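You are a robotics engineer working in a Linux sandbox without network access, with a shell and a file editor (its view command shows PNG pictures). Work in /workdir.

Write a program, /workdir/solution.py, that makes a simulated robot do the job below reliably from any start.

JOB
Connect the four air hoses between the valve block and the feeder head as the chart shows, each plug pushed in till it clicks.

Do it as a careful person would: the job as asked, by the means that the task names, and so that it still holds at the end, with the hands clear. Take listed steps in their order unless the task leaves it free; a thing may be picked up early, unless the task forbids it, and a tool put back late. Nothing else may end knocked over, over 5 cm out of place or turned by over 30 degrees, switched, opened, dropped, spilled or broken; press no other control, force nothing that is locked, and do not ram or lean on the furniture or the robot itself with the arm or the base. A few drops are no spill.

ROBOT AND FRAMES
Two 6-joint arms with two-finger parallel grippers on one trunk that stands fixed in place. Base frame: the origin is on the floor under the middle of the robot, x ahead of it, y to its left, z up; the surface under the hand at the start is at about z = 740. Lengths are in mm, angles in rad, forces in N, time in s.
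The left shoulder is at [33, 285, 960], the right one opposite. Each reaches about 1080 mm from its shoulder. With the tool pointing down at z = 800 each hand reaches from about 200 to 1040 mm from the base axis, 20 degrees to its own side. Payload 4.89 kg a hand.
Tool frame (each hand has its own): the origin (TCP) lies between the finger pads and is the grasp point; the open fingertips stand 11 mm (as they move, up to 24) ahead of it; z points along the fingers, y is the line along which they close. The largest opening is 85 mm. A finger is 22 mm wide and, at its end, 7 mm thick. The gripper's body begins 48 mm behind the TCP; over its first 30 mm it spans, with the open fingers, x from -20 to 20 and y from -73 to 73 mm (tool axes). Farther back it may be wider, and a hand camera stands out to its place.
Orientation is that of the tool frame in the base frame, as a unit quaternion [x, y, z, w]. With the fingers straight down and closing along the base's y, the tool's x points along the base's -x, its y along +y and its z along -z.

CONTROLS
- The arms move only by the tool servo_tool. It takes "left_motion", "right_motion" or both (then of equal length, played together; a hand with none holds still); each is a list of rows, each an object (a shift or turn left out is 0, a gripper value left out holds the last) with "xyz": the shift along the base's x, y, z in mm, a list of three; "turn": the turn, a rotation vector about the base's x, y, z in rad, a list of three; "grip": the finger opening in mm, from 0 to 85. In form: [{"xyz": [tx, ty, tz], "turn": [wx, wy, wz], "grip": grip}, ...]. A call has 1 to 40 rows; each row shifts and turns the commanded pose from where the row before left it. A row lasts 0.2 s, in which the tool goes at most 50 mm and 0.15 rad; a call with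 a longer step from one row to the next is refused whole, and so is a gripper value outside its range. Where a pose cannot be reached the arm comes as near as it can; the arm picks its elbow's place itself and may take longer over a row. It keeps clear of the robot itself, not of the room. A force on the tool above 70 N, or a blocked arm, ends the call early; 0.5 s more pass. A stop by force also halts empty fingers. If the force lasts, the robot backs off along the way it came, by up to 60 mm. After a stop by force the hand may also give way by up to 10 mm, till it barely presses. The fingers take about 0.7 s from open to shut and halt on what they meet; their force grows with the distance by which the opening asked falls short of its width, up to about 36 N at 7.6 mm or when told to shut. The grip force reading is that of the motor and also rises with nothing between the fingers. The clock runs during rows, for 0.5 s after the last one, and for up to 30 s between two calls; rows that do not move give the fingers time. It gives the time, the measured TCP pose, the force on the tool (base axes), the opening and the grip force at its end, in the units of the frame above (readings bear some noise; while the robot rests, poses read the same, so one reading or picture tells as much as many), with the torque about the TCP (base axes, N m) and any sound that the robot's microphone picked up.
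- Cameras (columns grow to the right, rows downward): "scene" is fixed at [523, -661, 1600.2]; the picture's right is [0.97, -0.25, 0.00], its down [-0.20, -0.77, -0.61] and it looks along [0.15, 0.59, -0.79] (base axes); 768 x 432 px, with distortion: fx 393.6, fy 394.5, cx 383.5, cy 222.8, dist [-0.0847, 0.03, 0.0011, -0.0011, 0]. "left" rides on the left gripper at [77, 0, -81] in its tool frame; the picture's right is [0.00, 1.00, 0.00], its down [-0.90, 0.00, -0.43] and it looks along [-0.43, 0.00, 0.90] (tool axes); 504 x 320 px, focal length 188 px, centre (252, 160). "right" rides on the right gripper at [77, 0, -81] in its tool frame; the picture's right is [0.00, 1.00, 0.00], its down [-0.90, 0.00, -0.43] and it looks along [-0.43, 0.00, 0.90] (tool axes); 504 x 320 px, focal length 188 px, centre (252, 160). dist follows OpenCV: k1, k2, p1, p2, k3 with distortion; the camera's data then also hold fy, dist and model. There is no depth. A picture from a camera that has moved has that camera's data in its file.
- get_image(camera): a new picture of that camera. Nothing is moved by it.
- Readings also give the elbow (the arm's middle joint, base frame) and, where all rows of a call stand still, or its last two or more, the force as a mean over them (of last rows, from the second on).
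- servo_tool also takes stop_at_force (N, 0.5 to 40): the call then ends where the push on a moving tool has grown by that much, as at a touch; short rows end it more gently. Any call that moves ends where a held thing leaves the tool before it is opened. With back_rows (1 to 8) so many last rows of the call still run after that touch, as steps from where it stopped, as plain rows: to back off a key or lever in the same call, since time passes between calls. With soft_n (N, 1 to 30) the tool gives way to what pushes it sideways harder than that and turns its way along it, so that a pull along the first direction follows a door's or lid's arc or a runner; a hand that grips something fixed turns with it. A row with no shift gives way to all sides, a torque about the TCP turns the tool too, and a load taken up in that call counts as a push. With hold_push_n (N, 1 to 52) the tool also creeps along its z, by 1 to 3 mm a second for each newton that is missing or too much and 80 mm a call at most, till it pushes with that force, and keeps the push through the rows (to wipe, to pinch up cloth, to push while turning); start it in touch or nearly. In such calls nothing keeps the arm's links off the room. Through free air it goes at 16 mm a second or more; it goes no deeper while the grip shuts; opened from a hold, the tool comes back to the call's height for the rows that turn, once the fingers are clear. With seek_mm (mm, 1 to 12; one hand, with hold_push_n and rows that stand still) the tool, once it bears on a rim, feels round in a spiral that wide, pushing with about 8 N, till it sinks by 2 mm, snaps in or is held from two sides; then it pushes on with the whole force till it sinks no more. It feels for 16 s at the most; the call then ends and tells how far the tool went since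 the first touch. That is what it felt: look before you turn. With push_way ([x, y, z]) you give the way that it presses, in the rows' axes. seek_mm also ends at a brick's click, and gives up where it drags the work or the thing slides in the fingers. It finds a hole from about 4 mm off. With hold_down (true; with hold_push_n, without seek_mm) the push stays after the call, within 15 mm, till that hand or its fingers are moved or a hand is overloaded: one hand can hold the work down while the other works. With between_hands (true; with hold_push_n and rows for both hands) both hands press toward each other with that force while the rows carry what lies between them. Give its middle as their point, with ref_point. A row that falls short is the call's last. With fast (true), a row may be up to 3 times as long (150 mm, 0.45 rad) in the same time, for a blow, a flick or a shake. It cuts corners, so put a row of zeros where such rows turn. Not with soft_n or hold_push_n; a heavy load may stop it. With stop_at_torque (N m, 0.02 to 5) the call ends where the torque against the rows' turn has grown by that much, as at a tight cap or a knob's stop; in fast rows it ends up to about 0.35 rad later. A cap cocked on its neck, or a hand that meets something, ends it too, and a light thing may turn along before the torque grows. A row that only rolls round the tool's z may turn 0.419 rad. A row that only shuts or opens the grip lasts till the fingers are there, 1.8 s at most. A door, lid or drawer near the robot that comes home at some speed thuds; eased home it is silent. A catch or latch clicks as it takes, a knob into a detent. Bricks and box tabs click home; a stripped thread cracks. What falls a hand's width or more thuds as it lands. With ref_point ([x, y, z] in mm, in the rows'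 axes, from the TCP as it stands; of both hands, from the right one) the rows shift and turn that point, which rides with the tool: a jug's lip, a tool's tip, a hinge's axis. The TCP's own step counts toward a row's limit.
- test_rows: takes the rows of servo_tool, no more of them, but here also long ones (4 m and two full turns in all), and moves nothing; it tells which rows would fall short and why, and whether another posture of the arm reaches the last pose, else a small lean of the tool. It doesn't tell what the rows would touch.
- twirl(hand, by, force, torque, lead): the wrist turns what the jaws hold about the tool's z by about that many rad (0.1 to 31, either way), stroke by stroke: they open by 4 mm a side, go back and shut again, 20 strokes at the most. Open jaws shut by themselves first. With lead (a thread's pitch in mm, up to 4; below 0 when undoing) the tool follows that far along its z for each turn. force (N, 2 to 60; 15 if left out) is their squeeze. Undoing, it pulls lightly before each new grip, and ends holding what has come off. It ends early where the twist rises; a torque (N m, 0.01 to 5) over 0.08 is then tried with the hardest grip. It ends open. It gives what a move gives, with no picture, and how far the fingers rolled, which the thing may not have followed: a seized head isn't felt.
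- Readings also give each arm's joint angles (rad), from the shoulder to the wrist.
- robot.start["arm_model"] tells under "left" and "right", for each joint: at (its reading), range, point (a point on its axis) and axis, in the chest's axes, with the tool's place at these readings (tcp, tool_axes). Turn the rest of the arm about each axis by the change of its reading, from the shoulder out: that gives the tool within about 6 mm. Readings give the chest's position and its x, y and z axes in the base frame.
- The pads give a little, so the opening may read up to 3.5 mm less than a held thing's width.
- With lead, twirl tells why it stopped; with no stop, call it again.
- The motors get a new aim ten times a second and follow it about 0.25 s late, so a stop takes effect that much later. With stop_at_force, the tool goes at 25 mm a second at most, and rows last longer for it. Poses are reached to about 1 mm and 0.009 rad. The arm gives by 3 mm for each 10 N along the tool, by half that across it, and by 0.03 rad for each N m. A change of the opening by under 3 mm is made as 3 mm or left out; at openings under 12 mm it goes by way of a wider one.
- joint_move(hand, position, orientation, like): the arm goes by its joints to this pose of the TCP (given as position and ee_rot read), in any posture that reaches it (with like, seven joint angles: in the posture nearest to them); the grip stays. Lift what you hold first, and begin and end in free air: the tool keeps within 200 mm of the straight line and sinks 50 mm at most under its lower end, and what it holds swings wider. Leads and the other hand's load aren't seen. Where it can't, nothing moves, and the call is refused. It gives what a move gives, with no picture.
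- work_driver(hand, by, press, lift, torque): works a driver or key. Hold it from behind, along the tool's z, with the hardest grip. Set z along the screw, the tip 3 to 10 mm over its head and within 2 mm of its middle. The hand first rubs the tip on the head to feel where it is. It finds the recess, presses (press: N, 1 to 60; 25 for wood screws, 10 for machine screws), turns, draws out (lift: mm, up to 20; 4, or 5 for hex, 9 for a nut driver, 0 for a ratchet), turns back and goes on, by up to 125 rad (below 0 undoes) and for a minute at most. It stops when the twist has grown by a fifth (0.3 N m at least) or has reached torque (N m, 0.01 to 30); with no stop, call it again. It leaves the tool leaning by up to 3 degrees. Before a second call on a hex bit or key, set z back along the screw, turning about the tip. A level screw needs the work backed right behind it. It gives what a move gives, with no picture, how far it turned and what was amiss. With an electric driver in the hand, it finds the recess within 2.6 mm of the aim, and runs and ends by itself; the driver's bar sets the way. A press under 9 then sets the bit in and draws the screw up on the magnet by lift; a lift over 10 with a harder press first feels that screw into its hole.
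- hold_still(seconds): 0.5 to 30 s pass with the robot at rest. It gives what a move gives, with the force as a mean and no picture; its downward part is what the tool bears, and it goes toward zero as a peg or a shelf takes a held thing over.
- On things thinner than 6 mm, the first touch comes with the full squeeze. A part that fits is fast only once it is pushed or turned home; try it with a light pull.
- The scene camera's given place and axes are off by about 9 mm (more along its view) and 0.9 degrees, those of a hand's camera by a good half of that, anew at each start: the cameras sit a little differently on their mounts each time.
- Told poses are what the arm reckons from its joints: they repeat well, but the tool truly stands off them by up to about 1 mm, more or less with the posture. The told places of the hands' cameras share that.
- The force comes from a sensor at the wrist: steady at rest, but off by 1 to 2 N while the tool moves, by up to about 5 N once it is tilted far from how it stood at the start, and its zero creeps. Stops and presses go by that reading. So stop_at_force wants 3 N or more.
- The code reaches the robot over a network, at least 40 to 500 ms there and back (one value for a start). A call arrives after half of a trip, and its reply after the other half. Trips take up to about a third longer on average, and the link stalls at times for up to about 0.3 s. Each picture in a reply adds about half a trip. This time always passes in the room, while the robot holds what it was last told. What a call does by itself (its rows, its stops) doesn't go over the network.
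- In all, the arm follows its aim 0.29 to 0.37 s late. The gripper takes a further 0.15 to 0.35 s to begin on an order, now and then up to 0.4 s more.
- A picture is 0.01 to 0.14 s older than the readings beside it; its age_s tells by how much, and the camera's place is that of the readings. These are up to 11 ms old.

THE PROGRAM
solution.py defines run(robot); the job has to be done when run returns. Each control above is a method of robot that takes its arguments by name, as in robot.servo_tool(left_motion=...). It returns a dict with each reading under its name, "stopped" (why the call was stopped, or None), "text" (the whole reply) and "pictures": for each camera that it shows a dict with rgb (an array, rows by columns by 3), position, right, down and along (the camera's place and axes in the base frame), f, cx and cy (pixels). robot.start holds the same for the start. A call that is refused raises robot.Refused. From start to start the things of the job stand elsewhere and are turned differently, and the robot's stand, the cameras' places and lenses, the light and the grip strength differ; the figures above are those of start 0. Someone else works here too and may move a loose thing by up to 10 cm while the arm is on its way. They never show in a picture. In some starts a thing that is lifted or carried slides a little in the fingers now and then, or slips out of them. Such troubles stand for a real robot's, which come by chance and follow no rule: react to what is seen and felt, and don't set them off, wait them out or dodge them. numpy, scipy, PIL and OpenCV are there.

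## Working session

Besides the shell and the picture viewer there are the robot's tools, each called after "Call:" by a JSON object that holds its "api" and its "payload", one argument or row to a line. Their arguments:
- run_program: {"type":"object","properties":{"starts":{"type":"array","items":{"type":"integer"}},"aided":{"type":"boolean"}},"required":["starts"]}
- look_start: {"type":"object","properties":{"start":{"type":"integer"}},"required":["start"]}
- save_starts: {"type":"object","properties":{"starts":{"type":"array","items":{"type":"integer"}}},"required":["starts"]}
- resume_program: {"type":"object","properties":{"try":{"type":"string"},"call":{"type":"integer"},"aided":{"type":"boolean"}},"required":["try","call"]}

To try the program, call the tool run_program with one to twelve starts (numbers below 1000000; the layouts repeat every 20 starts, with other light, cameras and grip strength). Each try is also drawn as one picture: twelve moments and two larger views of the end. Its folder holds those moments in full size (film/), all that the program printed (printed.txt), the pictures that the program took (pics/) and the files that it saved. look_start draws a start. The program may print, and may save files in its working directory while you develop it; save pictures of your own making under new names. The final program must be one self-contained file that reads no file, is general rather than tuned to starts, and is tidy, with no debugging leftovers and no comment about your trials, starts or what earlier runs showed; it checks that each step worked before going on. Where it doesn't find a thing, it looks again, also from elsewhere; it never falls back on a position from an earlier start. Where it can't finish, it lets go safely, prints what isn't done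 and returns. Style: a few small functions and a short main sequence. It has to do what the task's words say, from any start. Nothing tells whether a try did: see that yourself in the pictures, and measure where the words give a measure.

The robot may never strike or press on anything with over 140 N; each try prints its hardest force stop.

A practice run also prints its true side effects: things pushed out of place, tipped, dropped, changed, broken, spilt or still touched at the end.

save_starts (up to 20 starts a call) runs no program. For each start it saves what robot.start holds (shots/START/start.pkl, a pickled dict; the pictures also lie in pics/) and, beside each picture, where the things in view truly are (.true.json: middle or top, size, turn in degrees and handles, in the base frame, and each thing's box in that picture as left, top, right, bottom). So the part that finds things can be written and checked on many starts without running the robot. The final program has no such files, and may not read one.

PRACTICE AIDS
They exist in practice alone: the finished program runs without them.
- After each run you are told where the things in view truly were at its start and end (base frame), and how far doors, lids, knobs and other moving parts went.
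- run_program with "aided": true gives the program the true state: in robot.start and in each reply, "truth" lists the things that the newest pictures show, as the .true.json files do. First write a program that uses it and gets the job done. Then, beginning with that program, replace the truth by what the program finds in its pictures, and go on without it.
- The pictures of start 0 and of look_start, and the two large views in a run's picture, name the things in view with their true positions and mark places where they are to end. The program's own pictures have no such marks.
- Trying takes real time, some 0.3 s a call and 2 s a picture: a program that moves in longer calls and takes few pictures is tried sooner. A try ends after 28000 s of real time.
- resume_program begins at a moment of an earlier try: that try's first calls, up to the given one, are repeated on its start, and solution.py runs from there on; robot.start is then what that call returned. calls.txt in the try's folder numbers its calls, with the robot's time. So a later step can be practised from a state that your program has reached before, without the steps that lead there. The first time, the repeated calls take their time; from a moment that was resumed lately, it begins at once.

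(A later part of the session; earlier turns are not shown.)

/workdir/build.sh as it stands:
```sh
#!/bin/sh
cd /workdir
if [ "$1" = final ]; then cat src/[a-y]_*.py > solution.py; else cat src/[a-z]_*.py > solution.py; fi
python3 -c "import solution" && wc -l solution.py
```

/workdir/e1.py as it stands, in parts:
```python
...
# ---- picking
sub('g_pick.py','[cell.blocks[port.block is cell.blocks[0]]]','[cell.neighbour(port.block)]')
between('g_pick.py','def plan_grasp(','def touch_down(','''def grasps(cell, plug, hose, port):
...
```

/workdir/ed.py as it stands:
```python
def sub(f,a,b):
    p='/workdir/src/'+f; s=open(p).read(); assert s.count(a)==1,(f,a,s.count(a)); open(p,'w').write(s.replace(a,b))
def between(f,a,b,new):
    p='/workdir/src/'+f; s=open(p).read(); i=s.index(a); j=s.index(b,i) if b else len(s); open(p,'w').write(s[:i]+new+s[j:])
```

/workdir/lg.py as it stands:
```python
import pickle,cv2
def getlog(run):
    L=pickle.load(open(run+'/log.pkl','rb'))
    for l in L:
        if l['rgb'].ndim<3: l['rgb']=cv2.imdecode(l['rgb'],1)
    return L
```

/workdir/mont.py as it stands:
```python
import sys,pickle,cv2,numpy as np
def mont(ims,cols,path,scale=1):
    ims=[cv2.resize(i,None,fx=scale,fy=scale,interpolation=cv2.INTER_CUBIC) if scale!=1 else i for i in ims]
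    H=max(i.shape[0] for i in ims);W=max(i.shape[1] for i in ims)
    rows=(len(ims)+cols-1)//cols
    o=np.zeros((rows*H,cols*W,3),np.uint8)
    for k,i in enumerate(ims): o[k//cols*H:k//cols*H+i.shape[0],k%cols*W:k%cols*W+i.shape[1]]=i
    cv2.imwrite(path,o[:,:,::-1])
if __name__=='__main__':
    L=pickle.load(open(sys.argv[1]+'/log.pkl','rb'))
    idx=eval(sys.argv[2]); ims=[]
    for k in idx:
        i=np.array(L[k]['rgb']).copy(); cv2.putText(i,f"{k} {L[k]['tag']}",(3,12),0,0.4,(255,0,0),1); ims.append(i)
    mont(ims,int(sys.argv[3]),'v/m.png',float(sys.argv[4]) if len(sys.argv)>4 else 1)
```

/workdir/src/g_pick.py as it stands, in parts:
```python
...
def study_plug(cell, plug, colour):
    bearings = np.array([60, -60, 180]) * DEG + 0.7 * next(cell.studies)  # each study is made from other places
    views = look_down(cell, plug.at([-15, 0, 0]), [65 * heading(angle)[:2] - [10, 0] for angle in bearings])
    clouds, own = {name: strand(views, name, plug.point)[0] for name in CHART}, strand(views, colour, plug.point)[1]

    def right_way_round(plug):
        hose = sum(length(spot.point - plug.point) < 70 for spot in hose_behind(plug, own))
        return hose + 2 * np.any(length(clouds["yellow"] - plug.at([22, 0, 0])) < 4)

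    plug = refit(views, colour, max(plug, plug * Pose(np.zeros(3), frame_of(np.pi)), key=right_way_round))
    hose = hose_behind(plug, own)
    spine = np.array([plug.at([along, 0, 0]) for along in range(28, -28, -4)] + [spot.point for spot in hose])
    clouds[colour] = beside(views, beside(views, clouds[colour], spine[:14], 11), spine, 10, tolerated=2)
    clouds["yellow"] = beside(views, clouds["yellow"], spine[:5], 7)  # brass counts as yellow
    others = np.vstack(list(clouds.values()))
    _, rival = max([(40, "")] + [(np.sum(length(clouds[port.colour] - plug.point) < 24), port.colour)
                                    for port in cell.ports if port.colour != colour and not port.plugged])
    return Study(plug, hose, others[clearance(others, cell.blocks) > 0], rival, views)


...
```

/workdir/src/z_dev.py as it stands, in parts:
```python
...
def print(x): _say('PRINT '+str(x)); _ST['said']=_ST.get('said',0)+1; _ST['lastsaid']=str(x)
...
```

```bash
cd /workdir && ./build.sh final; d=$(ls -d runs/*_start414 | tail -1); echo $d; grep -n "connect \|plan G\|free_spot\|thud\|PRINT\|start_plug\|Error" $d/trace.txt | cut -c1-150
```

```text
1254 solution.py
runs/027_start414
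6:  13  307.5 connect  red
9:  24  322.9  plan G(left [-4.0, 0.0, -0.0] o16.0 False w85.1) at [25.0, -0.0, -1.0] dyaw 0 hose7 red@1 rival=blue
14:  32  342.8   free_spot -> P(597.0,21.1,757.0 y-4.4 p-2.6 s0.00)
17:  48  372.6  plan G(left [-6.0, 0.0, -0.0] o16.0 False w85.1) at [25.0, 0.0, -1.0] dyaw 0 hose5 red@1 rival=blue
21:  58  386.2  plan G(left [40.0, 0.0, 15.0] o24.0 True w85.1) at [-2.0, 0.0, -0.0] dyaw 0 hose8 blue@3 rival=
32:  72  426.1  start_plug left blue@3 P(679.9,72.4,787.8 y2.3 p0.0 s0.00)
36: 104  470.6  plan G(left [19.0, 0.0, -0.0] o16.0 False w84.8) at [-123.0, -15.0, -7.0] dyaw 14 hose6 red@1 rival=blue
41: 112  491.4   free_spot -> P(611.4,-5.8,757.9 y5.1 p-1.6 s0.00)
45: 130  535.2  plan G(left [14.0, 0.0, 20.0] o16.0 False w85.1) at [24.0, 0.0, 2.0] dyaw 0 hose5 red@1 rival=blue
48: 140  548.5  plan G(right [32.0, 0.0, -0.0] o16.0 False w84.8) at [-40.0, 2.0, -8.0] dyaw -6 hose5 blue@FOOT rival=red
53: 149  573.9   free_spot -> P(611.5,-24.0,757.6 y38.2 p-6.3 s0.00)
56: 167  615.8  plan G(left [-6.0, 0.0, 20.0] o16.0 False w85.1) at [24.0, -0.0, 1.0] dyaw -0 hose7 red@1 rival=blue
61: 176  642.1   free_spot -> P(620.6,-59.7,755.9 y-5.5 p-1.2 s0.00)
64: 193  676.1  plan G(left [-17.0, 0.0, 20.0] o16.0 False w26.1) at [24.0, 0.0, 2.0] dyaw 0 hose5 red@1 rival=blue
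67: 203  687.4  plan G(right [5.0, 0.0, -0.0] o16.0 False w85.1) at [25.0, 0.0, -1.0] dyaw 0 hose7 blue@FOOT rival=red
72: 211  707.8   free_spot -> P(555.8,28.9,758.5 y4.8 p-5.5 s0.00)
75: 227  739.2  plan G(left [-2.0, 0.0, -0.0] o16.0 False w26.1) at [-41.0, 0.0, -2.0] dyaw -1 hose8 red@1 rival=
80: 236  765.4   free_spot -> P(627.6,-47.6,758.4 y-1.7 p2.1 s0.00)
83: 253  804.1  plan G(left [7.0, 0.0, 15.0] o24.0 True w26.4) at [-2.0, 0.0, -1.0] dyaw 0 hose6 red@1 rival=
94: 268  849.2  start_plug left red@1 P(676.1,164.6,787.7 y2.4 p0.0 s0.00)
96: 289  881.3 connect  blue
99: 301  899.1  plan G(right [-47.0, 0.0, -0.0] o16.0 False w85.1) at [25.0, -0.0, -2.0] dyaw 0 hose8 blue@FOOT rival=yellow
104: 309  919.7   free_spot -> P(567.6,-107.0,757.2 y-46.8 p-0.7 s0.00)
107: 325  950.6  plan G(right [-48.0, 0.0, 15.0] o24.0 True w84.8) at [-2.0, -0.0, -2.0] dyaw 0 hose8 blue@FOOT rival=
118: 339  989.8  start_plug right blue@FOOT P(693.6,-211.0,787.6 y-11.2 p0.0 s0.00)
120: 359 1020.4 PRINT ['1', 'CARRY', '3', 'FOOT']
```

```bash
cd /workdir && python3 - <<'E'
from ed import sub
sub('g_pick.py','max([(40, "")]','max([(80, "")]')
E
./build.sh final && rm -rf src_028 && cp -r src src_028 && tail -115 solution.py && grep -n "open(\|pickle\|truth\|_say" solution.py; python3 - <<'E'
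import ast,re
s=open('/workdir/solution.py').read(); t=ast.parse(s)
names=[n.name for n in ast.walk(t) if isinstance(n,(ast.FunctionDef,ast.ClassDef))]+[x.id for n in t.body if isinstance(n,ast.Assign) for tg in n.targets for x in ast.walk(tg) if isinstance(x,ast.Name)]+[a.asname or a.name for n in t.body if isinstance(n,(ast.Import,ast.ImportFrom)) for a in n.names]
print('unused:',[n for n in names if len(re.findall(r'\b'+n+r'\b',s))<2])
print('longest line',max(map(len,s.split('\n'))), 'longest fn',sorted(((n.end_lineno-n.lineno+1,n.name) for n in ast.walk(t) if isinstance(n,ast.FunctionDef)),reverse=True)[:4])
E
```

```text
1254 solution.py
def choose_hose(cell, colours):
    """A hose that lies before the blocks comes first, as the connected ones will arch over that place."""
    centre = np.mean([block.pose.at([-120, 0, 0]) for block in cell.blocks], 0)
    views = look_down(cell, centre - [50, 0, 0])
    for colour in colours:
        near = [plug for plug in rough_plugs(cell, views, colour) if length(plug.point - centre) < 250]
        if confirmed(views, colour, near):
            cell.last_seen[colour] = [plug.point for plug in near[:2]]
            return colour
    return colours[0]


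def choose_end(cell, colour):
    """Which port of a hose comes next, and the plug for it."""
    free = [port for port in cell.ends(colour) if not port.plugged]
    plugs = loose_plugs(cell, colour, len(free))
    aside = np.mean([plug.point[1] for plug in plugs]) - np.mean([block.place[1] for block in cell.blocks])
    if abs(aside) > 225 or len(plugs) == 1:
        # Inner plug to the near port, so that the other plug stays clear of the hoses before the blocks.
        plug = min(plugs, key=lambda plug: aside * plug.point[1])
        port = max(free, key=lambda port: aside * port.pose.point[1])
    else:
        # Front plug first; the left one of the pair goes to the left, so that the hose does not cross itself.
        plug, other = sorted(plugs, key=lambda plug: plug.point[0])
        leftward = (plug.point - other.point) @ left_of(bearing(plug.axis + other.axis))
        port = max(free, key=lambda port: leftward * port.pose.point[1])
    cell.last_seen[colour] = [(other.point + port.pose.at([-100, 0, 0])) / 2 for other in plugs if other is not plug] or [plug.point]
    return port, plug


def plug_in_next(cell, colour, rival=None):
    """Bring one more plug of a hose into its port, or to a place where it is easier to take.

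    Gives the colour of a hose that lay on the plug. If such a rival has ridden along, that one is taken instead.
    """
    port, plug = choose_end(cell, colour)
    study = study_plug(cell, plug, colour)
    grasp = plan_grasp(cell, study, port)
    if rival and rival == study.rival and not grasp.true:
        plug_in_next(cell, rival)
        return None
    pick_up(cell, study, grasp, colour)
    if not grasp.true:
        lay_down(cell, grasp.arm, study.others)
        return study.rival
    bring_to(cell, grasp.arm, port)
    hole = take_aim(grasp.arm, port, entry_roll(cell, grasp.arm, port)[0])
    start_plug(grasp.arm, port, hole)
    return None


def let_go(cell):
    """Put down what the hands hold and take them up."""
    for arm in 2 * cell.arms:
        with excused():
            if arm.holding:
                lay_down(cell, arm)
            arm.held = None
            if arm.pose.point[2] < BENCH + 130:
                arm.grip(max(arm.width, 24))
                come_clear(arm)


def connect(cell, colour):
    """Work at a hose till both its plugs have clicked, or till the same setback keeps coming."""
    rival, setbacks = None, Counter()
    for _ in range(16):
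        started = [port for port in cell.ends(colour) if port.plugged and not port.clicked]
        try:
            if started:
                press_home(cell, started[0])
            elif not all(port.clicked for port in cell.ends(colour)):
                rival = plug_in_next(cell, colour, rival)
        except Setback as setback:
            print(f"{colour} hose: {setback}")
            let_go(cell)
            for block in cell.blocks:
                inspect(cell, block)
            setbacks[str(setback)] += 1
            if setbacks[str(setback)] == 4:
                return


def connect_all(cell):
    """Go once through the hoses that are not yet connected, then look at every port."""
    for port in cell.ports:
        if not port.plugged:
            with excused():
                make_way(cell, port)
    colours = list(dict.fromkeys(port.colour for port in cell.ports if not port.clicked))
    while colours:
        colour = choose_hose(cell, colours) if colours[1:] else colours[0]
        colours.remove(colour)
        connect(cell, colour)
    for block in cell.blocks:
        inspect(cell, block)


def run(robot):
    cell = Cell(robot)
    for _ in range(4):
        with excused():
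            if not cell.ports:
                survey(cell)
            connect_all(cell)
            if all(port.clicked for port in cell.ports):
                break
    for arm in 2 * cell.arms:
        with excused():
            arm.park()
    missing = [f"{colour} hose at {name}" for colour, pair in CHART.items() for name in pair
               if not any(port.clicked and port.name == name for port in cell.ports)]
    print("Not done: " + ", ".join(missing) if missing else "All four hoses are connected.")


unused: ['run', '__mul__']
longest line 142 longest fn [(39, 'fit_plug'), (30, 'survey'), (26, 'press_home'), (24, 'pick_up')]
```

```bash
cd /workdir && python3 - <<'E'
p='src/i_main.py'; s=open(p).read().rstrip('\n')+'\n'; open(p,'w').write(s)
E
./build.sh final && rm -rf src_028 && cp -r src src_028 && md5sum solution.py
```

```text
1252 solution.py
849115ca8d2cd289021ce775038c46b4  solution.py
```

Call:
{"api": "run_program", "payload": {
  "starts": [514,534,518,517,503,509,501,510,507,516,508,504]
}}

```text
start 514: the program ran to its end; ended at 901 s after 519 calls; force stops 0; side effects: none; picture: runs/028_start514/film.png
truly, at the start (base frame, mm): red hose middle [556.0, 185.0, 746.0]; red plug middle [634.0, 66.0, 747.0], turned -163.0 degrees; red plug middle [543.0, 56.0, 747.0], turned -164.0 degrees; yellow hose middle [720.0, -403.0, 743.0]; yellow plug middle [801.0, -292.0, 747.0], turned -57.0 degrees; yellow plug middle [855.0, -376.0, 747.0], turned -57.0 degrees; blue hose middle [561.0, 324.0, 745.0]; blue plug middle [685.0, 395.0, 747.0], turned -82.0 degrees; blue plug middle [687.0, 299.0, 748.0], turned -75.0 degrees; green hose middle [511.0, -229.0, 743.0]; green plug middle [530.0, -92.0, 747.0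], turned -29.0 degrees; green plug middle [617.0, -141.0, 747.0], turned -29.0 degrees; valve block middle [719.0, 97.0, 801.0], turned -88.0 degrees; feeder head middle [746.0, -151.0, 805.0], turned -101.0 degrees
truly, at the end (base frame, mm): red hose middle [580.0, 0.0, 768.0]; red plug middle [665.0, 163.0, 788.0], turned -86.0 degrees; red plug middle [700.0, -119.0, 788.0], turned -101.0 degrees; yellow hose middle [588.0, 12.0, 779.0]; yellow plug middle [709.0, -73.0, 788.0], turned -102.0 degrees; yellow plug middle [667.0, 118.0, 788.0], turned -88.0 degrees; blue hose middle [592.0, -56.0, 774.0]; blue plug middle [669.0, 71.0, 788.0], turned -86.0 degrees; blue plug middle [682.0, -208.0, 788.0], turned -103.0 degrees; green hose middle [563.0, -83.0, 761.0]; green plug middle [672.0, 25.0, 788.0], turned -87.0 degrees; green plug middle [692.0, -164.0, 788.0], turned -101.0 degrees
All four hoses are connected.

start 534: the program ran to its end; ended at 947 s after 539 calls; force stops 0; side effects: none; picture: runs/028_start534/film.png
truly, at the start (base frame, mm): red hose middle [556.0, 185.0, 746.0]; red plug middle [634.0, 66.0, 747.0], turned -163.0 degrees; red plug middle [543.0, 56.0, 747.0], turned -164.0 degrees; yellow hose middle [720.0, -403.0, 743.0]; yellow plug middle [801.0, -292.0, 747.0], turned -57.0 degrees; yellow plug middle [855.0, -376.0, 747.0], turned -57.0 degrees; blue hose middle [561.0, 324.0, 745.0]; blue plug middle [685.0, 395.0, 747.0], turned -82.0 degrees; blue plug middle [687.0, 299.0, 748.0], turned -75.0 degrees; green hose middle [511.0, -229.0, 743.0]; green plug middle [530.0, -92.0, 747.0], turned -29.0 degrees; green plug middle [617.0, -141.0, 747.0], turned -29.0 degrees; valve block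 middle [719.0, 97.0, 801.0], turned -88.0 degrees; feeder head middle [746.0, -151.0, 805.0], turned -101.0 degrees; hose chart middle [959.0, -7.0, 873.0], turned -99.0 degrees
truly, at the end (base frame, mm): red hose middle [580.0, 1.0, 768.0]; red plug middle [665.0, 163.0, 788.0], turned -85.0 degrees; red plug middle [701.0, -119.0, 788.0], turned -101.0 degrees; yellow hose middle [587.0, 12.0, 779.0]; yellow plug middle [708.0, -73.0, 788.0], turned -101.0 degrees; yellow plug middle [667.0, 117.0, 788.0], turned -87.0 degrees; blue hose middle [592.0, -57.0, 774.0]; blue plug middle [670.0, 71.0, 788.0], turned -85.0 degrees; blue plug middle [682.0, -208.0, 788.0], turned -103.0 degrees; green hose middle [564.0, -84.0, 762.0]; green plug middle [673.0, 25.0, 788.0], turned -86.0 degrees; green plug middle [692.0, -164.0, 788.0], turned -101.0 degrees
All four hoses are connected.

start 518: the program ran to its end; ended at 949 s after 530 calls; force stops 0; side effects: none; picture: runs/028_start518/film.png
truly, at the start (base frame, mm): red hose middle [510.0, 94.0, 743.0]; red plug middle [597.0, -21.0, 747.0], turned -171.0 degrees; red plug middle [498.0, -37.0, 747.0], turned -171.0 degrees; yellow hose middle [577.0, -251.0, 743.0]; yellow plug middle [715.0, -247.0, 747.0], turned -110.0 degrees; yellow plug middle [682.0, -341.0, 747.0], turned -110.0 degrees; blue hose middle [616.0, 420.0, 743.0]; blue plug middle [752.0, 395.0, 747.0], turned -122.0 degrees; blue plug middle [699.0, 310.0, 747.0], turned -122.0 degrees; green hose middle [567.0, -61.0, 743.0]; green plug middle [481.0, 53.0, 747.0], turned 10.0 degrees; green plug middle [580.0, 70.0, 747.0], turned 10.0 degrees; valve block middle [689.0, 152.0, 801.0], turned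 -63.0 degrees; feeder head middle [716.0, -101.0, 805.0], turned -93.0 degrees
truly, at the end (base frame, mm): red hose middle [533.0, 25.0, 763.0]; red plug middle [612.0, 190.0, 788.0], turned -63.0 degrees; red plug middle [667.0, -76.0, 788.0], turned -93.0 degrees; yellow hose middle [553.0, 41.0, 767.0]; yellow plug middle [669.0, -30.0, 788.0], turned -93.0 degrees; yellow plug middle [634.0, 150.0, 788.0], turned -63.0 degrees; blue hose middle [563.0, -39.0, 777.0]; blue plug middle [663.0, -168.0, 788.0], turned -94.0 degrees; blue plug middle [654.0, 108.0, 788.0], turned -62.0 degrees; green hose middle [574.0, -35.0, 773.0]; green plug middle [675.0, 67.0, 788.0], turned 118.0 degrees; green plug middle [665.0, -122.0, 788.0], turned 86.0 degrees
All four hoses are connected.

start 517: the program ran to its end; ended at 1246 s after 664 calls; force stops 0; side effects: none; picture: runs/028_start517/film.png
truly, at the start (base frame, mm): red hose middle [560.0, 157.0, 743.0]; red plug middle [583.0, 21.0, 747.0], turned 168.0 degrees; red plug middle [485.0, 41.0, 747.0], turned 168.0 degrees; yellow hose middle [561.0, -275.0, 743.0]; yellow plug middle [693.0, -236.0, 747.0], turned -95.0 degrees; yellow plug middle [685.0, -336.0, 747.0], turned -95.0 degrees; blue hose middle [539.0, 353.0, 743.0]; blue plug middle [662.0, 415.0, 747.0], turned -84.0 degrees; blue plug middle [672.0, 315.0, 747.0], turned -84.0 degrees; green hose middle [522.0, -6.0, 743.0]; green plug middle [480.0, 117.0, 747.0], turned 5.0 degrees; green plug middle [580.0, 126.0, 747.0], turned 5.0 degrees; valve block middle [677.0, 179.0, 801.0], turned -72.0 degrees; feeder head middle [701.0, -45.0, 805.0], turned -93.0 degrees
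truly, at the end (base frame, mm): red hose middle [519.0, 92.0, 763.0]; red plug middle [607.0, 229.0, 788.0], turned -72.0 degrees; red plug middle [653.0, -19.0, 788.0], turned -93.0 degrees; yellow hose middle [534.0, 88.0, 771.0]; yellow plug middle [655.0, 27.0, 788.0], turned -93.0 degrees; yellow plug middle [622.0, 186.0, 788.0], turned -72.0 degrees; blue hose middle [548.0, 5.0, 779.0]; blue plug middle [648.0, -111.0, 788.0], turned -94.0 degrees; blue plug middle [636.0, 142.0, 788.0], turned -71.0 degrees; green hose middle [528.0, 24.0, 764.0]; green plug middle [649.0, 98.0, 788.0], turned -72.0 degrees; green plug middle [651.0, -65.0, 788.0], turned -93.0 degrees
stopped in row 2 (right hand): the force on the tool changed by as much as was asked; the commanded pose now lies on the row's line, as far along as the tool got
All four hoses are connected.

start 503: the program ran to its end; ended at 1648 s after 784 calls; force stops 0; side effects: none; picture: runs/028_start503/film.png
truly, at the start (base frame, mm): red hose middle [581.0, 170.0, 746.0]; red plug middle [585.0, 29.0, 747.0], turned 156.0 degrees; red plug middle [493.0, 69.0, 747.0], turned 156.0 degrees; yellow hose middle [600.0, -339.0, 745.0]; yellow plug middle [692.0, -223.0, 748.0], turned -56.0 degrees; yellow plug middle [732.0, -329.0, 747.0], turned -60.0 degrees; blue hose middle [653.0, 264.0, 743.0]; blue plug middle [734.0, 375.0, 747.0], turned -57.0 degrees; blue plug middle [788.0, 291.0, 747.0], turned -57.0 degrees; green hose middle [574.0, -312.0, 745.0]; green plug middle [506.0, -191.0, 747.0], turned 8.0 degrees; green plug middle [606.0, -179.0, 747.0], turned 8.0 degrees; valve block middle [703.0, 98.0, 801.0], turned -72.0 degrees
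truly, at the end (base frame, mm): red hose middle [580.0, -18.0, 763.0]; red plug middle [636.0, 149.0, 788.0], turned -72.0 degrees; red plug middle [729.0, -123.0, 788.0], turned -87.0 degrees; yellow hose middle [594.0, -11.0, 768.0]; yellow plug middle [726.0, -77.0, 788.0], turned -87.0 degrees; yellow plug middle [650.0, 105.0, 788.0], turned -71.0 degrees; blue hose middle [603.0, -97.0, 781.0]; blue plug middle [736.0, -214.0, 787.0], turned -87.0 degrees; blue plug middle [663.0, 61.0, 788.0], turned -72.0 degrees; green hose middle [587.0, -103.0, 763.0]; green plug middle [676.0, 17.0, 788.0], turned -72.0 degrees; green plug middle [733.0, -169.0, 788.0], turned -86.0 degrees
blue hose: stopped in row 2 (right hand): the held thing left the tool; the commanded pose is now the measured one
All four hoses are connected.

start 509: the program ran to its end; ended at 907 s after 509 calls; force stops 0; side effects: none; picture: runs/028_start509/film.png
truly, at the start (base frame, mm): red hose middle [378.0, 240.0, 743.0]; red plug middle [479.0, 146.0, 747.0], turned -154.0 degrees; red plug middle [389.0, 103.0, 747.0], turned -154.0 degrees; yellow hose middle [539.0, -272.0, 743.0]; yellow plug middle [677.0, -273.0, 747.0], turned -111.0 degrees; yellow plug middle [640.0, -366.0, 747.0], turned -111.0 degrees; blue hose middle [617.0, 496.0, 743.0]; blue plug middle [755.0, 491.0, 747.0], turned -113.0 degrees; blue plug middle [715.0, 399.0, 747.0], turned -113.0 degrees; green hose middle [527.0, -36.0, 743.0]; green plug middle [463.0, 68.0, 747.0], turned 24.0 degrees; green plug middle [554.0, 109.0, 747.0], turned 24.0 degrees; feeder head middle [635.0, -39.0, 805.0], turned -118.0 degrees; valve block middle [651.0, 205.0, 801.0], turned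 -82.0 degrees
truly, at the end (base frame, mm): red hose middle [486.0, 146.0, 762.0]; red plug middle [592.0, 267.0, 788.0], turned -82.0 degrees; red plug middle [601.0, 5.0, 788.0], turned -118.0 degrees; yellow hose middle [506.0, 134.0, 776.0]; yellow plug middle [622.0, 46.0, 788.0], turned -118.0 degrees; yellow plug middle [597.0, 221.0, 788.0], turned -83.0 degrees; blue hose middle [490.0, 67.0, 781.0]; blue plug middle [558.0, -76.0, 788.0], turned -119.0 degrees; blue plug middle [604.0, 175.0, 788.0], turned -81.0 degrees; green hose middle [483.0, 92.0, 764.0]; green plug middle [609.0, 130.0, 788.0], turned -82.0 degrees; green plug middle [579.0, -36.0, 788.0], turned -117.0 degrees
All four hoses are connected.

start 501: the program ran to its end; ended at 1168 s after 662 calls; force stops 0; side effects: none; picture: runs/028_start501/film.png
truly, at the start (base frame, mm): red hose middle [525.0, 312.0, 743.0]; red plug middle [534.0, 174.0, 747.0], turned 163.0 degrees; red plug middle [439.0, 204.0, 747.0], turned 163.0 degrees; yellow hose middle [658.0, -195.0, 743.0]; yellow plug middle [795.0, -211.0, 747.0], turned -118.0 degrees; yellow plug middle [748.0, -299.0, 747.0], turned -118.0 degrees; blue hose middle [627.0, 469.0, 743.0]; blue plug middle [732.0, 558.0, 747.0], turned -71.0 degrees; blue plug middle [764.0, 463.0, 747.0], turned -71.0 degrees; green hose middle [503.0, -151.0, 743.0]; green plug middle [462.0, -20.0, 747.0], turned -4.0 degrees; green plug middle [561.0, -26.0, 747.0], turned -4.0 degrees; feeder head middle [703.0, 13.0, 805.0], turned -117.0 degrees; valve block middle [683.0, 250.0, 801.0], turned -75.0 degrees
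truly, at the end (base frame, mm): red hose middle [529.0, 175.0, 763.0]; red plug middle [615.0, 305.0, 788.0], turned -76.0 degrees; red plug middle [668.0, 57.0, 788.0], turned -117.0 degrees; yellow hose middle [555.0, 167.0, 777.0]; yellow plug middle [688.0, 98.0, 788.0], turned -116.0 degrees; yellow plug middle [627.0, 261.0, 788.0], turned -76.0 degrees; blue hose middle [545.0, 102.0, 769.0]; blue plug middle [628.0, -26.0, 788.0], turned -118.0 degrees; blue plug middle [637.0, 216.0, 788.0], turned -75.0 degrees; green hose middle [526.0, 103.0, 762.0]; green plug middle [649.0, 172.0, 788.0], turned -76.0 degrees; green plug middle [648.0, 15.0, 788.0], turned -116.0 degrees
red hose: stopped in row 6 (left hand): the held thing left the tool; the commanded pose is now the measured one
red hose: stopped in row 1 (left hand): the force on the tool changed by as much as was asked; the commanded pose now lies on the row's line, as far along as the tool got
stopped in row 1 (left hand): the force on the tool changed by as much as was asked; the commanded pose now lies on the row's line, as far along as the tool got
stopped in row 1 (left hand): the force on the tool changed by as much as was asked; the commanded pose now lies on the row's line, as far along as the tool got
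yellow hose: stopped in row 2 (right hand): the held thing left the tool; the commanded pose is now the measured one
All four hoses are connected.

start 510: the program ran to its end; ended at 1046 s after 611 calls; force stops 0; side effects: none; picture: runs/028_start510/film.png
truly, at the start (base frame, mm): red hose middle [566.0, 234.0, 743.0]; red plug middle [585.0, 98.0, 747.0], turned 167.0 degrees; red plug middle [488.0, 121.0, 747.0], turned 167.0 degrees; yellow hose middle [612.0, -225.0, 745.0]; yellow plug middle [745.0, -236.0, 747.0], turned -117.0 degrees; yellow plug middle [716.0, -315.0, 748.0], turned -111.0 degrees; blue hose middle [653.0, 381.0, 743.0]; blue plug middle [784.0, 424.0, 747.0], turned -93.0 degrees; blue plug middle [778.0, 324.0, 747.0], turned -93.0 degrees; green hose middle [612.0, -247.0, 744.0]; green plug middle [512.0, -156.0, 748.0], turned 27.0 degrees; green plug middle [590.0, -112.0, 748.0], turned 28.0 degrees; feeder head middle [774.0, -82.0, 805.0], turned -85.0 degrees; valve block middle [662.0, 93.0, 801.0], turned -90.0 degrees
truly, at the end (base frame, mm): red hose middle [561.0, 33.0, 763.0]; red plug middle [615.0, 178.0, 788.0], turned -87.0 degrees; red plug middle [720.0, -63.0, 788.0], turned -85.0 degrees; yellow hose middle [569.0, 22.0, 779.0]; yellow plug middle [716.0, -18.0, 788.0], turned -85.0 degrees; yellow plug middle [617.0, 133.0, 788.0], turned -88.0 degrees; blue hose middle [578.0, -58.0, 780.0]; blue plug middle [729.0, -155.0, 788.0], turned -86.0 degrees; blue plug middle [618.0, 86.0, 788.0], turned -87.0 degrees; green hose middle [559.0, -66.0, 762.0]; green plug middle [620.0, 41.0, 788.0], turned -88.0 degrees; green plug middle [725.0, -109.0, 788.0], turned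 -85.0 degrees
red hose: stopped in row 3 (left hand): the force on the tool changed by as much as was asked; the commanded pose now lies on the row's line, as far along as the tool got
All four hoses are connected.

start 507: the program ran to its end; ended at 1236 s after 647 calls; force stops 0; side effects: none; picture: runs/028_start507/film.png
truly, at the start (base frame, mm): red hose middle [594.0, 232.0, 743.0]; red plug middle [561.0, 98.0, 747.0], turned 145.0 degrees; red plug middle [479.0, 156.0, 747.0], turned 145.0 degrees; yellow hose middle [511.0, -304.0, 746.0]; yellow plug middle [643.0, -279.0, 747.0], turned -105.0 degrees; yellow plug middle [626.0, -394.0, 747.0], turned -109.0 degrees; blue hose middle [569.0, 374.0, 743.0]; blue plug middle [700.0, 417.0, 747.0], turned -93.0 degrees; blue plug middle [694.0, 317.0, 747.0], turned -93.0 degrees; green hose middle [469.0, -258.0, 743.0]; green plug middle [446.0, -125.0, 747.0], turned -11.0 degrees; green plug middle [553.0, -142.0, 747.0], turned -18.0 degrees; valve block middle [701.0, 155.0, 801.0], turned -98.0 degrees; feeder head middle [688.0, -88.0, 805.0], turned -118.0 degrees
truly, at the end (base frame, mm): red hose middle [549.0, 110.0, 762.0]; red plug middle [661.0, 227.0, 788.0], turned -94.0 degrees; red plug middle [654.0, -44.0, 788.0], turned -118.0 degrees; yellow hose middle [565.0, 91.0, 779.0]; yellow plug middle [674.0, -3.0, 788.0], turned -118.0 degrees; yellow plug middle [659.0, 181.0, 788.0], turned -94.0 degrees; blue hose middle [541.0, 25.0, 782.0]; blue plug middle [611.0, -125.0, 788.0], turned -119.0 degrees; blue plug middle [655.0, 135.0, 788.0], turned -93.0 degrees; green hose middle [521.0, 28.0, 763.0]; green plug middle [650.0, 90.0, 788.0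], turned -95.0 degrees; green plug middle [632.0, -84.0, 788.0], turned -118.0 degrees
green hose: the plug has not clicked
green hose: the plug has not clicked
All four hoses are connected.

start 516: the program ran to its end; ended at 1021 s after 511 calls; force stops 0; side effects: none; picture: runs/028_start516/film.png
truly, at the start (base frame, mm): red hose middle [596.0, 55.0, 743.0]; red plug middle [663.0, -73.0, 747.0], turned 176.0 degrees; red plug middle [563.0, -66.0, 747.0], turned 176.0 degrees; yellow hose middle [490.0, -390.0, 743.0]; yellow plug middle [614.0, -329.0, 747.0], turned -85.0 degrees; yellow plug middle [622.0, -429.0, 747.0], turned -85.0 degrees; blue hose middle [566.0, 384.0, 743.0]; blue plug middle [703.0, 400.0, 747.0], turned -105.0 degrees; blue plug middle [678.0, 304.0, 747.0], turned -105.0 degrees; green hose middle [617.0, -293.0, 745.0]; green plug middle [532.0, -205.0, 747.0], turned 35.0 degrees; green plug middle [614.0, -148.0, 747.0], turned 35.0 degrees; feeder head middle [754.0, -145.0, 805.0], turned -100.0 degrees; valve block middle [691.0, 83.0, 801.0], turned -88.0 degrees
truly, at the end (base frame, mm): red hose middle [567.0, -6.0, 764.0]; red plug middle [637.0, 150.0, 788.0], turned -87.0 degrees; yellow hose middle [579.0, -4.0, 777.0]; yellow plug middle [716.0, -69.0, 788.0], turned -100.0 degrees; yellow plug middle [638.0, 104.0, 787.0], turned -88.0 degrees; blue hose middle [571.0, -79.0, 783.0]; blue plug middle [692.0, -204.0, 788.0], turned -101.0 degrees; blue plug middle [640.0, 58.0, 788.0], turned -87.0 degrees; green hose middle [554.0, -60.0, 764.0]; green plug middle [642.0, 12.0, 788.0], turned -87.0 degrees; green plug middle [701.0, -159.0, 788.0], turned -100.0 degrees
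All four hoses are connected.

start 508: the program ran to its end; ended at 1005 s after 555 calls; force stops 0; side effects: none; picture: runs/028_start508/film.png
truly, at the start (base frame, mm): red hose middle [568.0, 291.0, 743.0]; red plug middle [627.0, 166.0, 747.0], turned -176.0 degrees; red plug middle [527.0, 159.0, 747.0], turned -176.0 degrees; yellow hose middle [744.0, -250.0, 745.0]; yellow plug middle [875.0, -207.0, 747.0], turned -92.0 degrees; yellow plug middle [870.0, -306.0, 747.0], turned -92.0 degrees; blue hose middle [622.0, 520.0, 743.0]; blue plug middle [760.0, 521.0, 747.0], turned -111.0 degrees; blue plug middle [724.0, 427.0, 747.0], turned -111.0 degrees; green hose middle [640.0, -152.0, 745.0]; green plug middle [572.0, -32.0, 747.0], turned 9.0 degrees; green plug middle [671.0, -17.0, 747.0], turned 7.0 degrees; valve block middle [711.0, 245.0, 801.0], turned -88.0 degrees; feeder head middle [759.0, 19.0, 805.0], turned -83.0 degrees
truly, at the end (base frame, mm): red hose middle [578.0, 154.0, 763.0]; red plug middle [659.0, 311.0, 788.0], turned -86.0 degrees; red plug middle [706.0, 35.0, 787.0], turned -83.0 degrees; yellow hose middle [586.0, 142.0, 770.0]; yellow plug middle [661.0, 265.0, 788.0], turned -85.0 degrees; yellow plug middle [700.0, 82.0, 788.0], turned -85.0 degrees; blue hose middle [591.0, 69.0, 782.0]; blue plug middle [717.0, -56.0, 788.0], turned -82.0 degrees; blue plug middle [664.0, 220.0, 788.0], turned -86.0 degrees; green hose middle [577.0, 103.0, 764.0]; green plug middle [666.0, 174.0, 788.0], turned -88.0 degrees; green plug middle [711.0, -10.0, 788.0], turned -85.0 degrees
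All four hoses are connected.

start 504: the program ran to its end; ended at 1486 s after 846 calls; force stops 0; side effects: none; picture: runs/028_start504/film.png
truly, at the start (base frame, mm): red hose middle [432.0, 212.0, 743.0]; red plug middle [514.0, 102.0, 747.0], turned -165.0 degrees; red plug middle [418.0, 75.0, 747.0], turned -165.0 degrees; yellow hose middle [669.0, -282.0, 745.0]; yellow plug middle [806.0, -300.0, 747.0], turned -118.0 degrees; yellow plug middle [758.0, -387.0, 747.0], turned -120.0 degrees; blue hose middle [409.0, 402.0, 743.0]; blue plug middle [546.0, 410.0, 747.0], turned -108.0 degrees; blue plug middle [516.0, 316.0, 747.0], turned -108.0 degrees; green hose middle [569.0, -217.0, 745.0]; green plug middle [508.0, -93.0, 747.0], turned 5.0 degrees; green plug middle [607.0, -84.0, 747.0], turned 4.0 degrees; valve block middle [697.0, 132.0, 801.0], turned -93.0 degrees; feeder head middle [734.0, -97.0, 805.0], turned -91.0 degrees
truly, at the end (base frame, mm): red hose middle [561.0, 55.0, 763.0]; red plug middle [650.0, 204.0, 788.0], turned -92.0 degrees; red plug middle [685.0, -73.0, 788.0], turned -92.0 degrees; yellow hose middle [558.0, 29.0, 771.0]; yellow plug middle [685.0, -27.0, 788.0], turned -90.0 degrees; yellow plug middle [648.0, 158.0, 788.0], turned -94.0 degrees; blue hose middle [570.0, -17.0, 774.0]; blue plug middle [681.0, -164.0, 788.0], turned -93.0 degrees; blue plug middle [646.0, 112.0, 788.0], turned -92.0 degrees; green hose middle [552.0, -7.0, 764.0]; green plug middle [643.0, 66.0, 788.0], turned -93.0 degrees; green plug middle [683.0, -118.0, 788.0], turned -93.0 degrees
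blue hose: the plug does not find the hole
blue hose: the plug does not find the hole
All four hoses are connected.
```

```bash
cd /workdir && md5sum solution.py && wc -l solution.py && cat ends.py && ls runs | tail -15
```

```text
849115ca8d2cd289021ce775038c46b4  solution.py
1252 solution.py
import sys,glob,pickle,cv2,numpy as np
from mont import mont
from lg import getlog
ims=[]
for d in sorted(glob.glob(f'runs/{sys.argv[1]}_start*')):
    L=getlog(d)
    i=np.array(L[-5]['rgb']).copy()[:250,40:460]; i=np.ascontiguousarray(i); cv2.putText(i,d.split('start')[1],(3,16),0,0.6,(255,0,255),2); ims.append(i)
mont(ims,4,'v/m.png',0.9)
025_start414
026_start414
027_start414
028_start501
028_start503
028_start504
028_start507
028_start508
028_start509
028_start510
028_start514
028_start516
028_start517
028_start518
028_start534
```

```bash
cd /workdir && ls runs/028_start507 runs/028_start507/film; ls runs/028_start507/pics | tail; cat runs/028_start507/printed.txt; cat mont.py
```

```text
runs/028_start507:
calls.txt
film
film.png
pics
printed.txt
solution.py

runs/028_start507/film:
00_0s.png
01_38s.png
02_78s.png
03_142s.png
04_206s.png
05_294s.png
06_407s.png
07_566s.png
08_740s.png
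09_917s.png
10_1074s.png
11_1236s.png
695_left.json
695_left.png
697_left.json
697_left.png
700_right.json
700_right.png
702_right.json
702_right.png
704_right.json
704_right.png
green hose: the plug has not clicked
green hose: the plug has not clicked
All four hoses are connected.
import sys,pickle,cv2,numpy as np
def mont(ims,cols,path,scale=1):
    ims=[cv2.resize(i,None,fx=scale,fy=scale,interpolation=cv2.INTER_CUBIC) if scale!=1 else i for i in ims]
    H=max(i.shape[0] for i in ims);W=max(i.shape[1] for i in ims)
    rows=(len(ims)+cols-1)//cols
    o=np.zeros((rows*H,cols*W,3),np.uint8)
    for k,i in enumerate(ims): o[k//cols*H:k//cols*H+i.shape[0],k%cols*W:k%cols*W+i.shape[1]]=i
    cv2.imwrite(path,o[:,:,::-1])
if __name__=='__main__':
    L=pickle.load(open(sys.argv[1]+'/log.pkl','rb'))
    idx=eval(sys.argv[2]); ims=[]
    for k in idx:
        i=np.array(L[k]['rgb']).copy(); cv2.putText(i,f"{k} {L[k]['tag']}",(3,12),0,0.4,(255,0,0),1); ims.append(i)
    mont(ims,int(sys.argv[3]),'v/m.png',float(sys.argv[4]) if len(sys.argv)>4 else 1)
```

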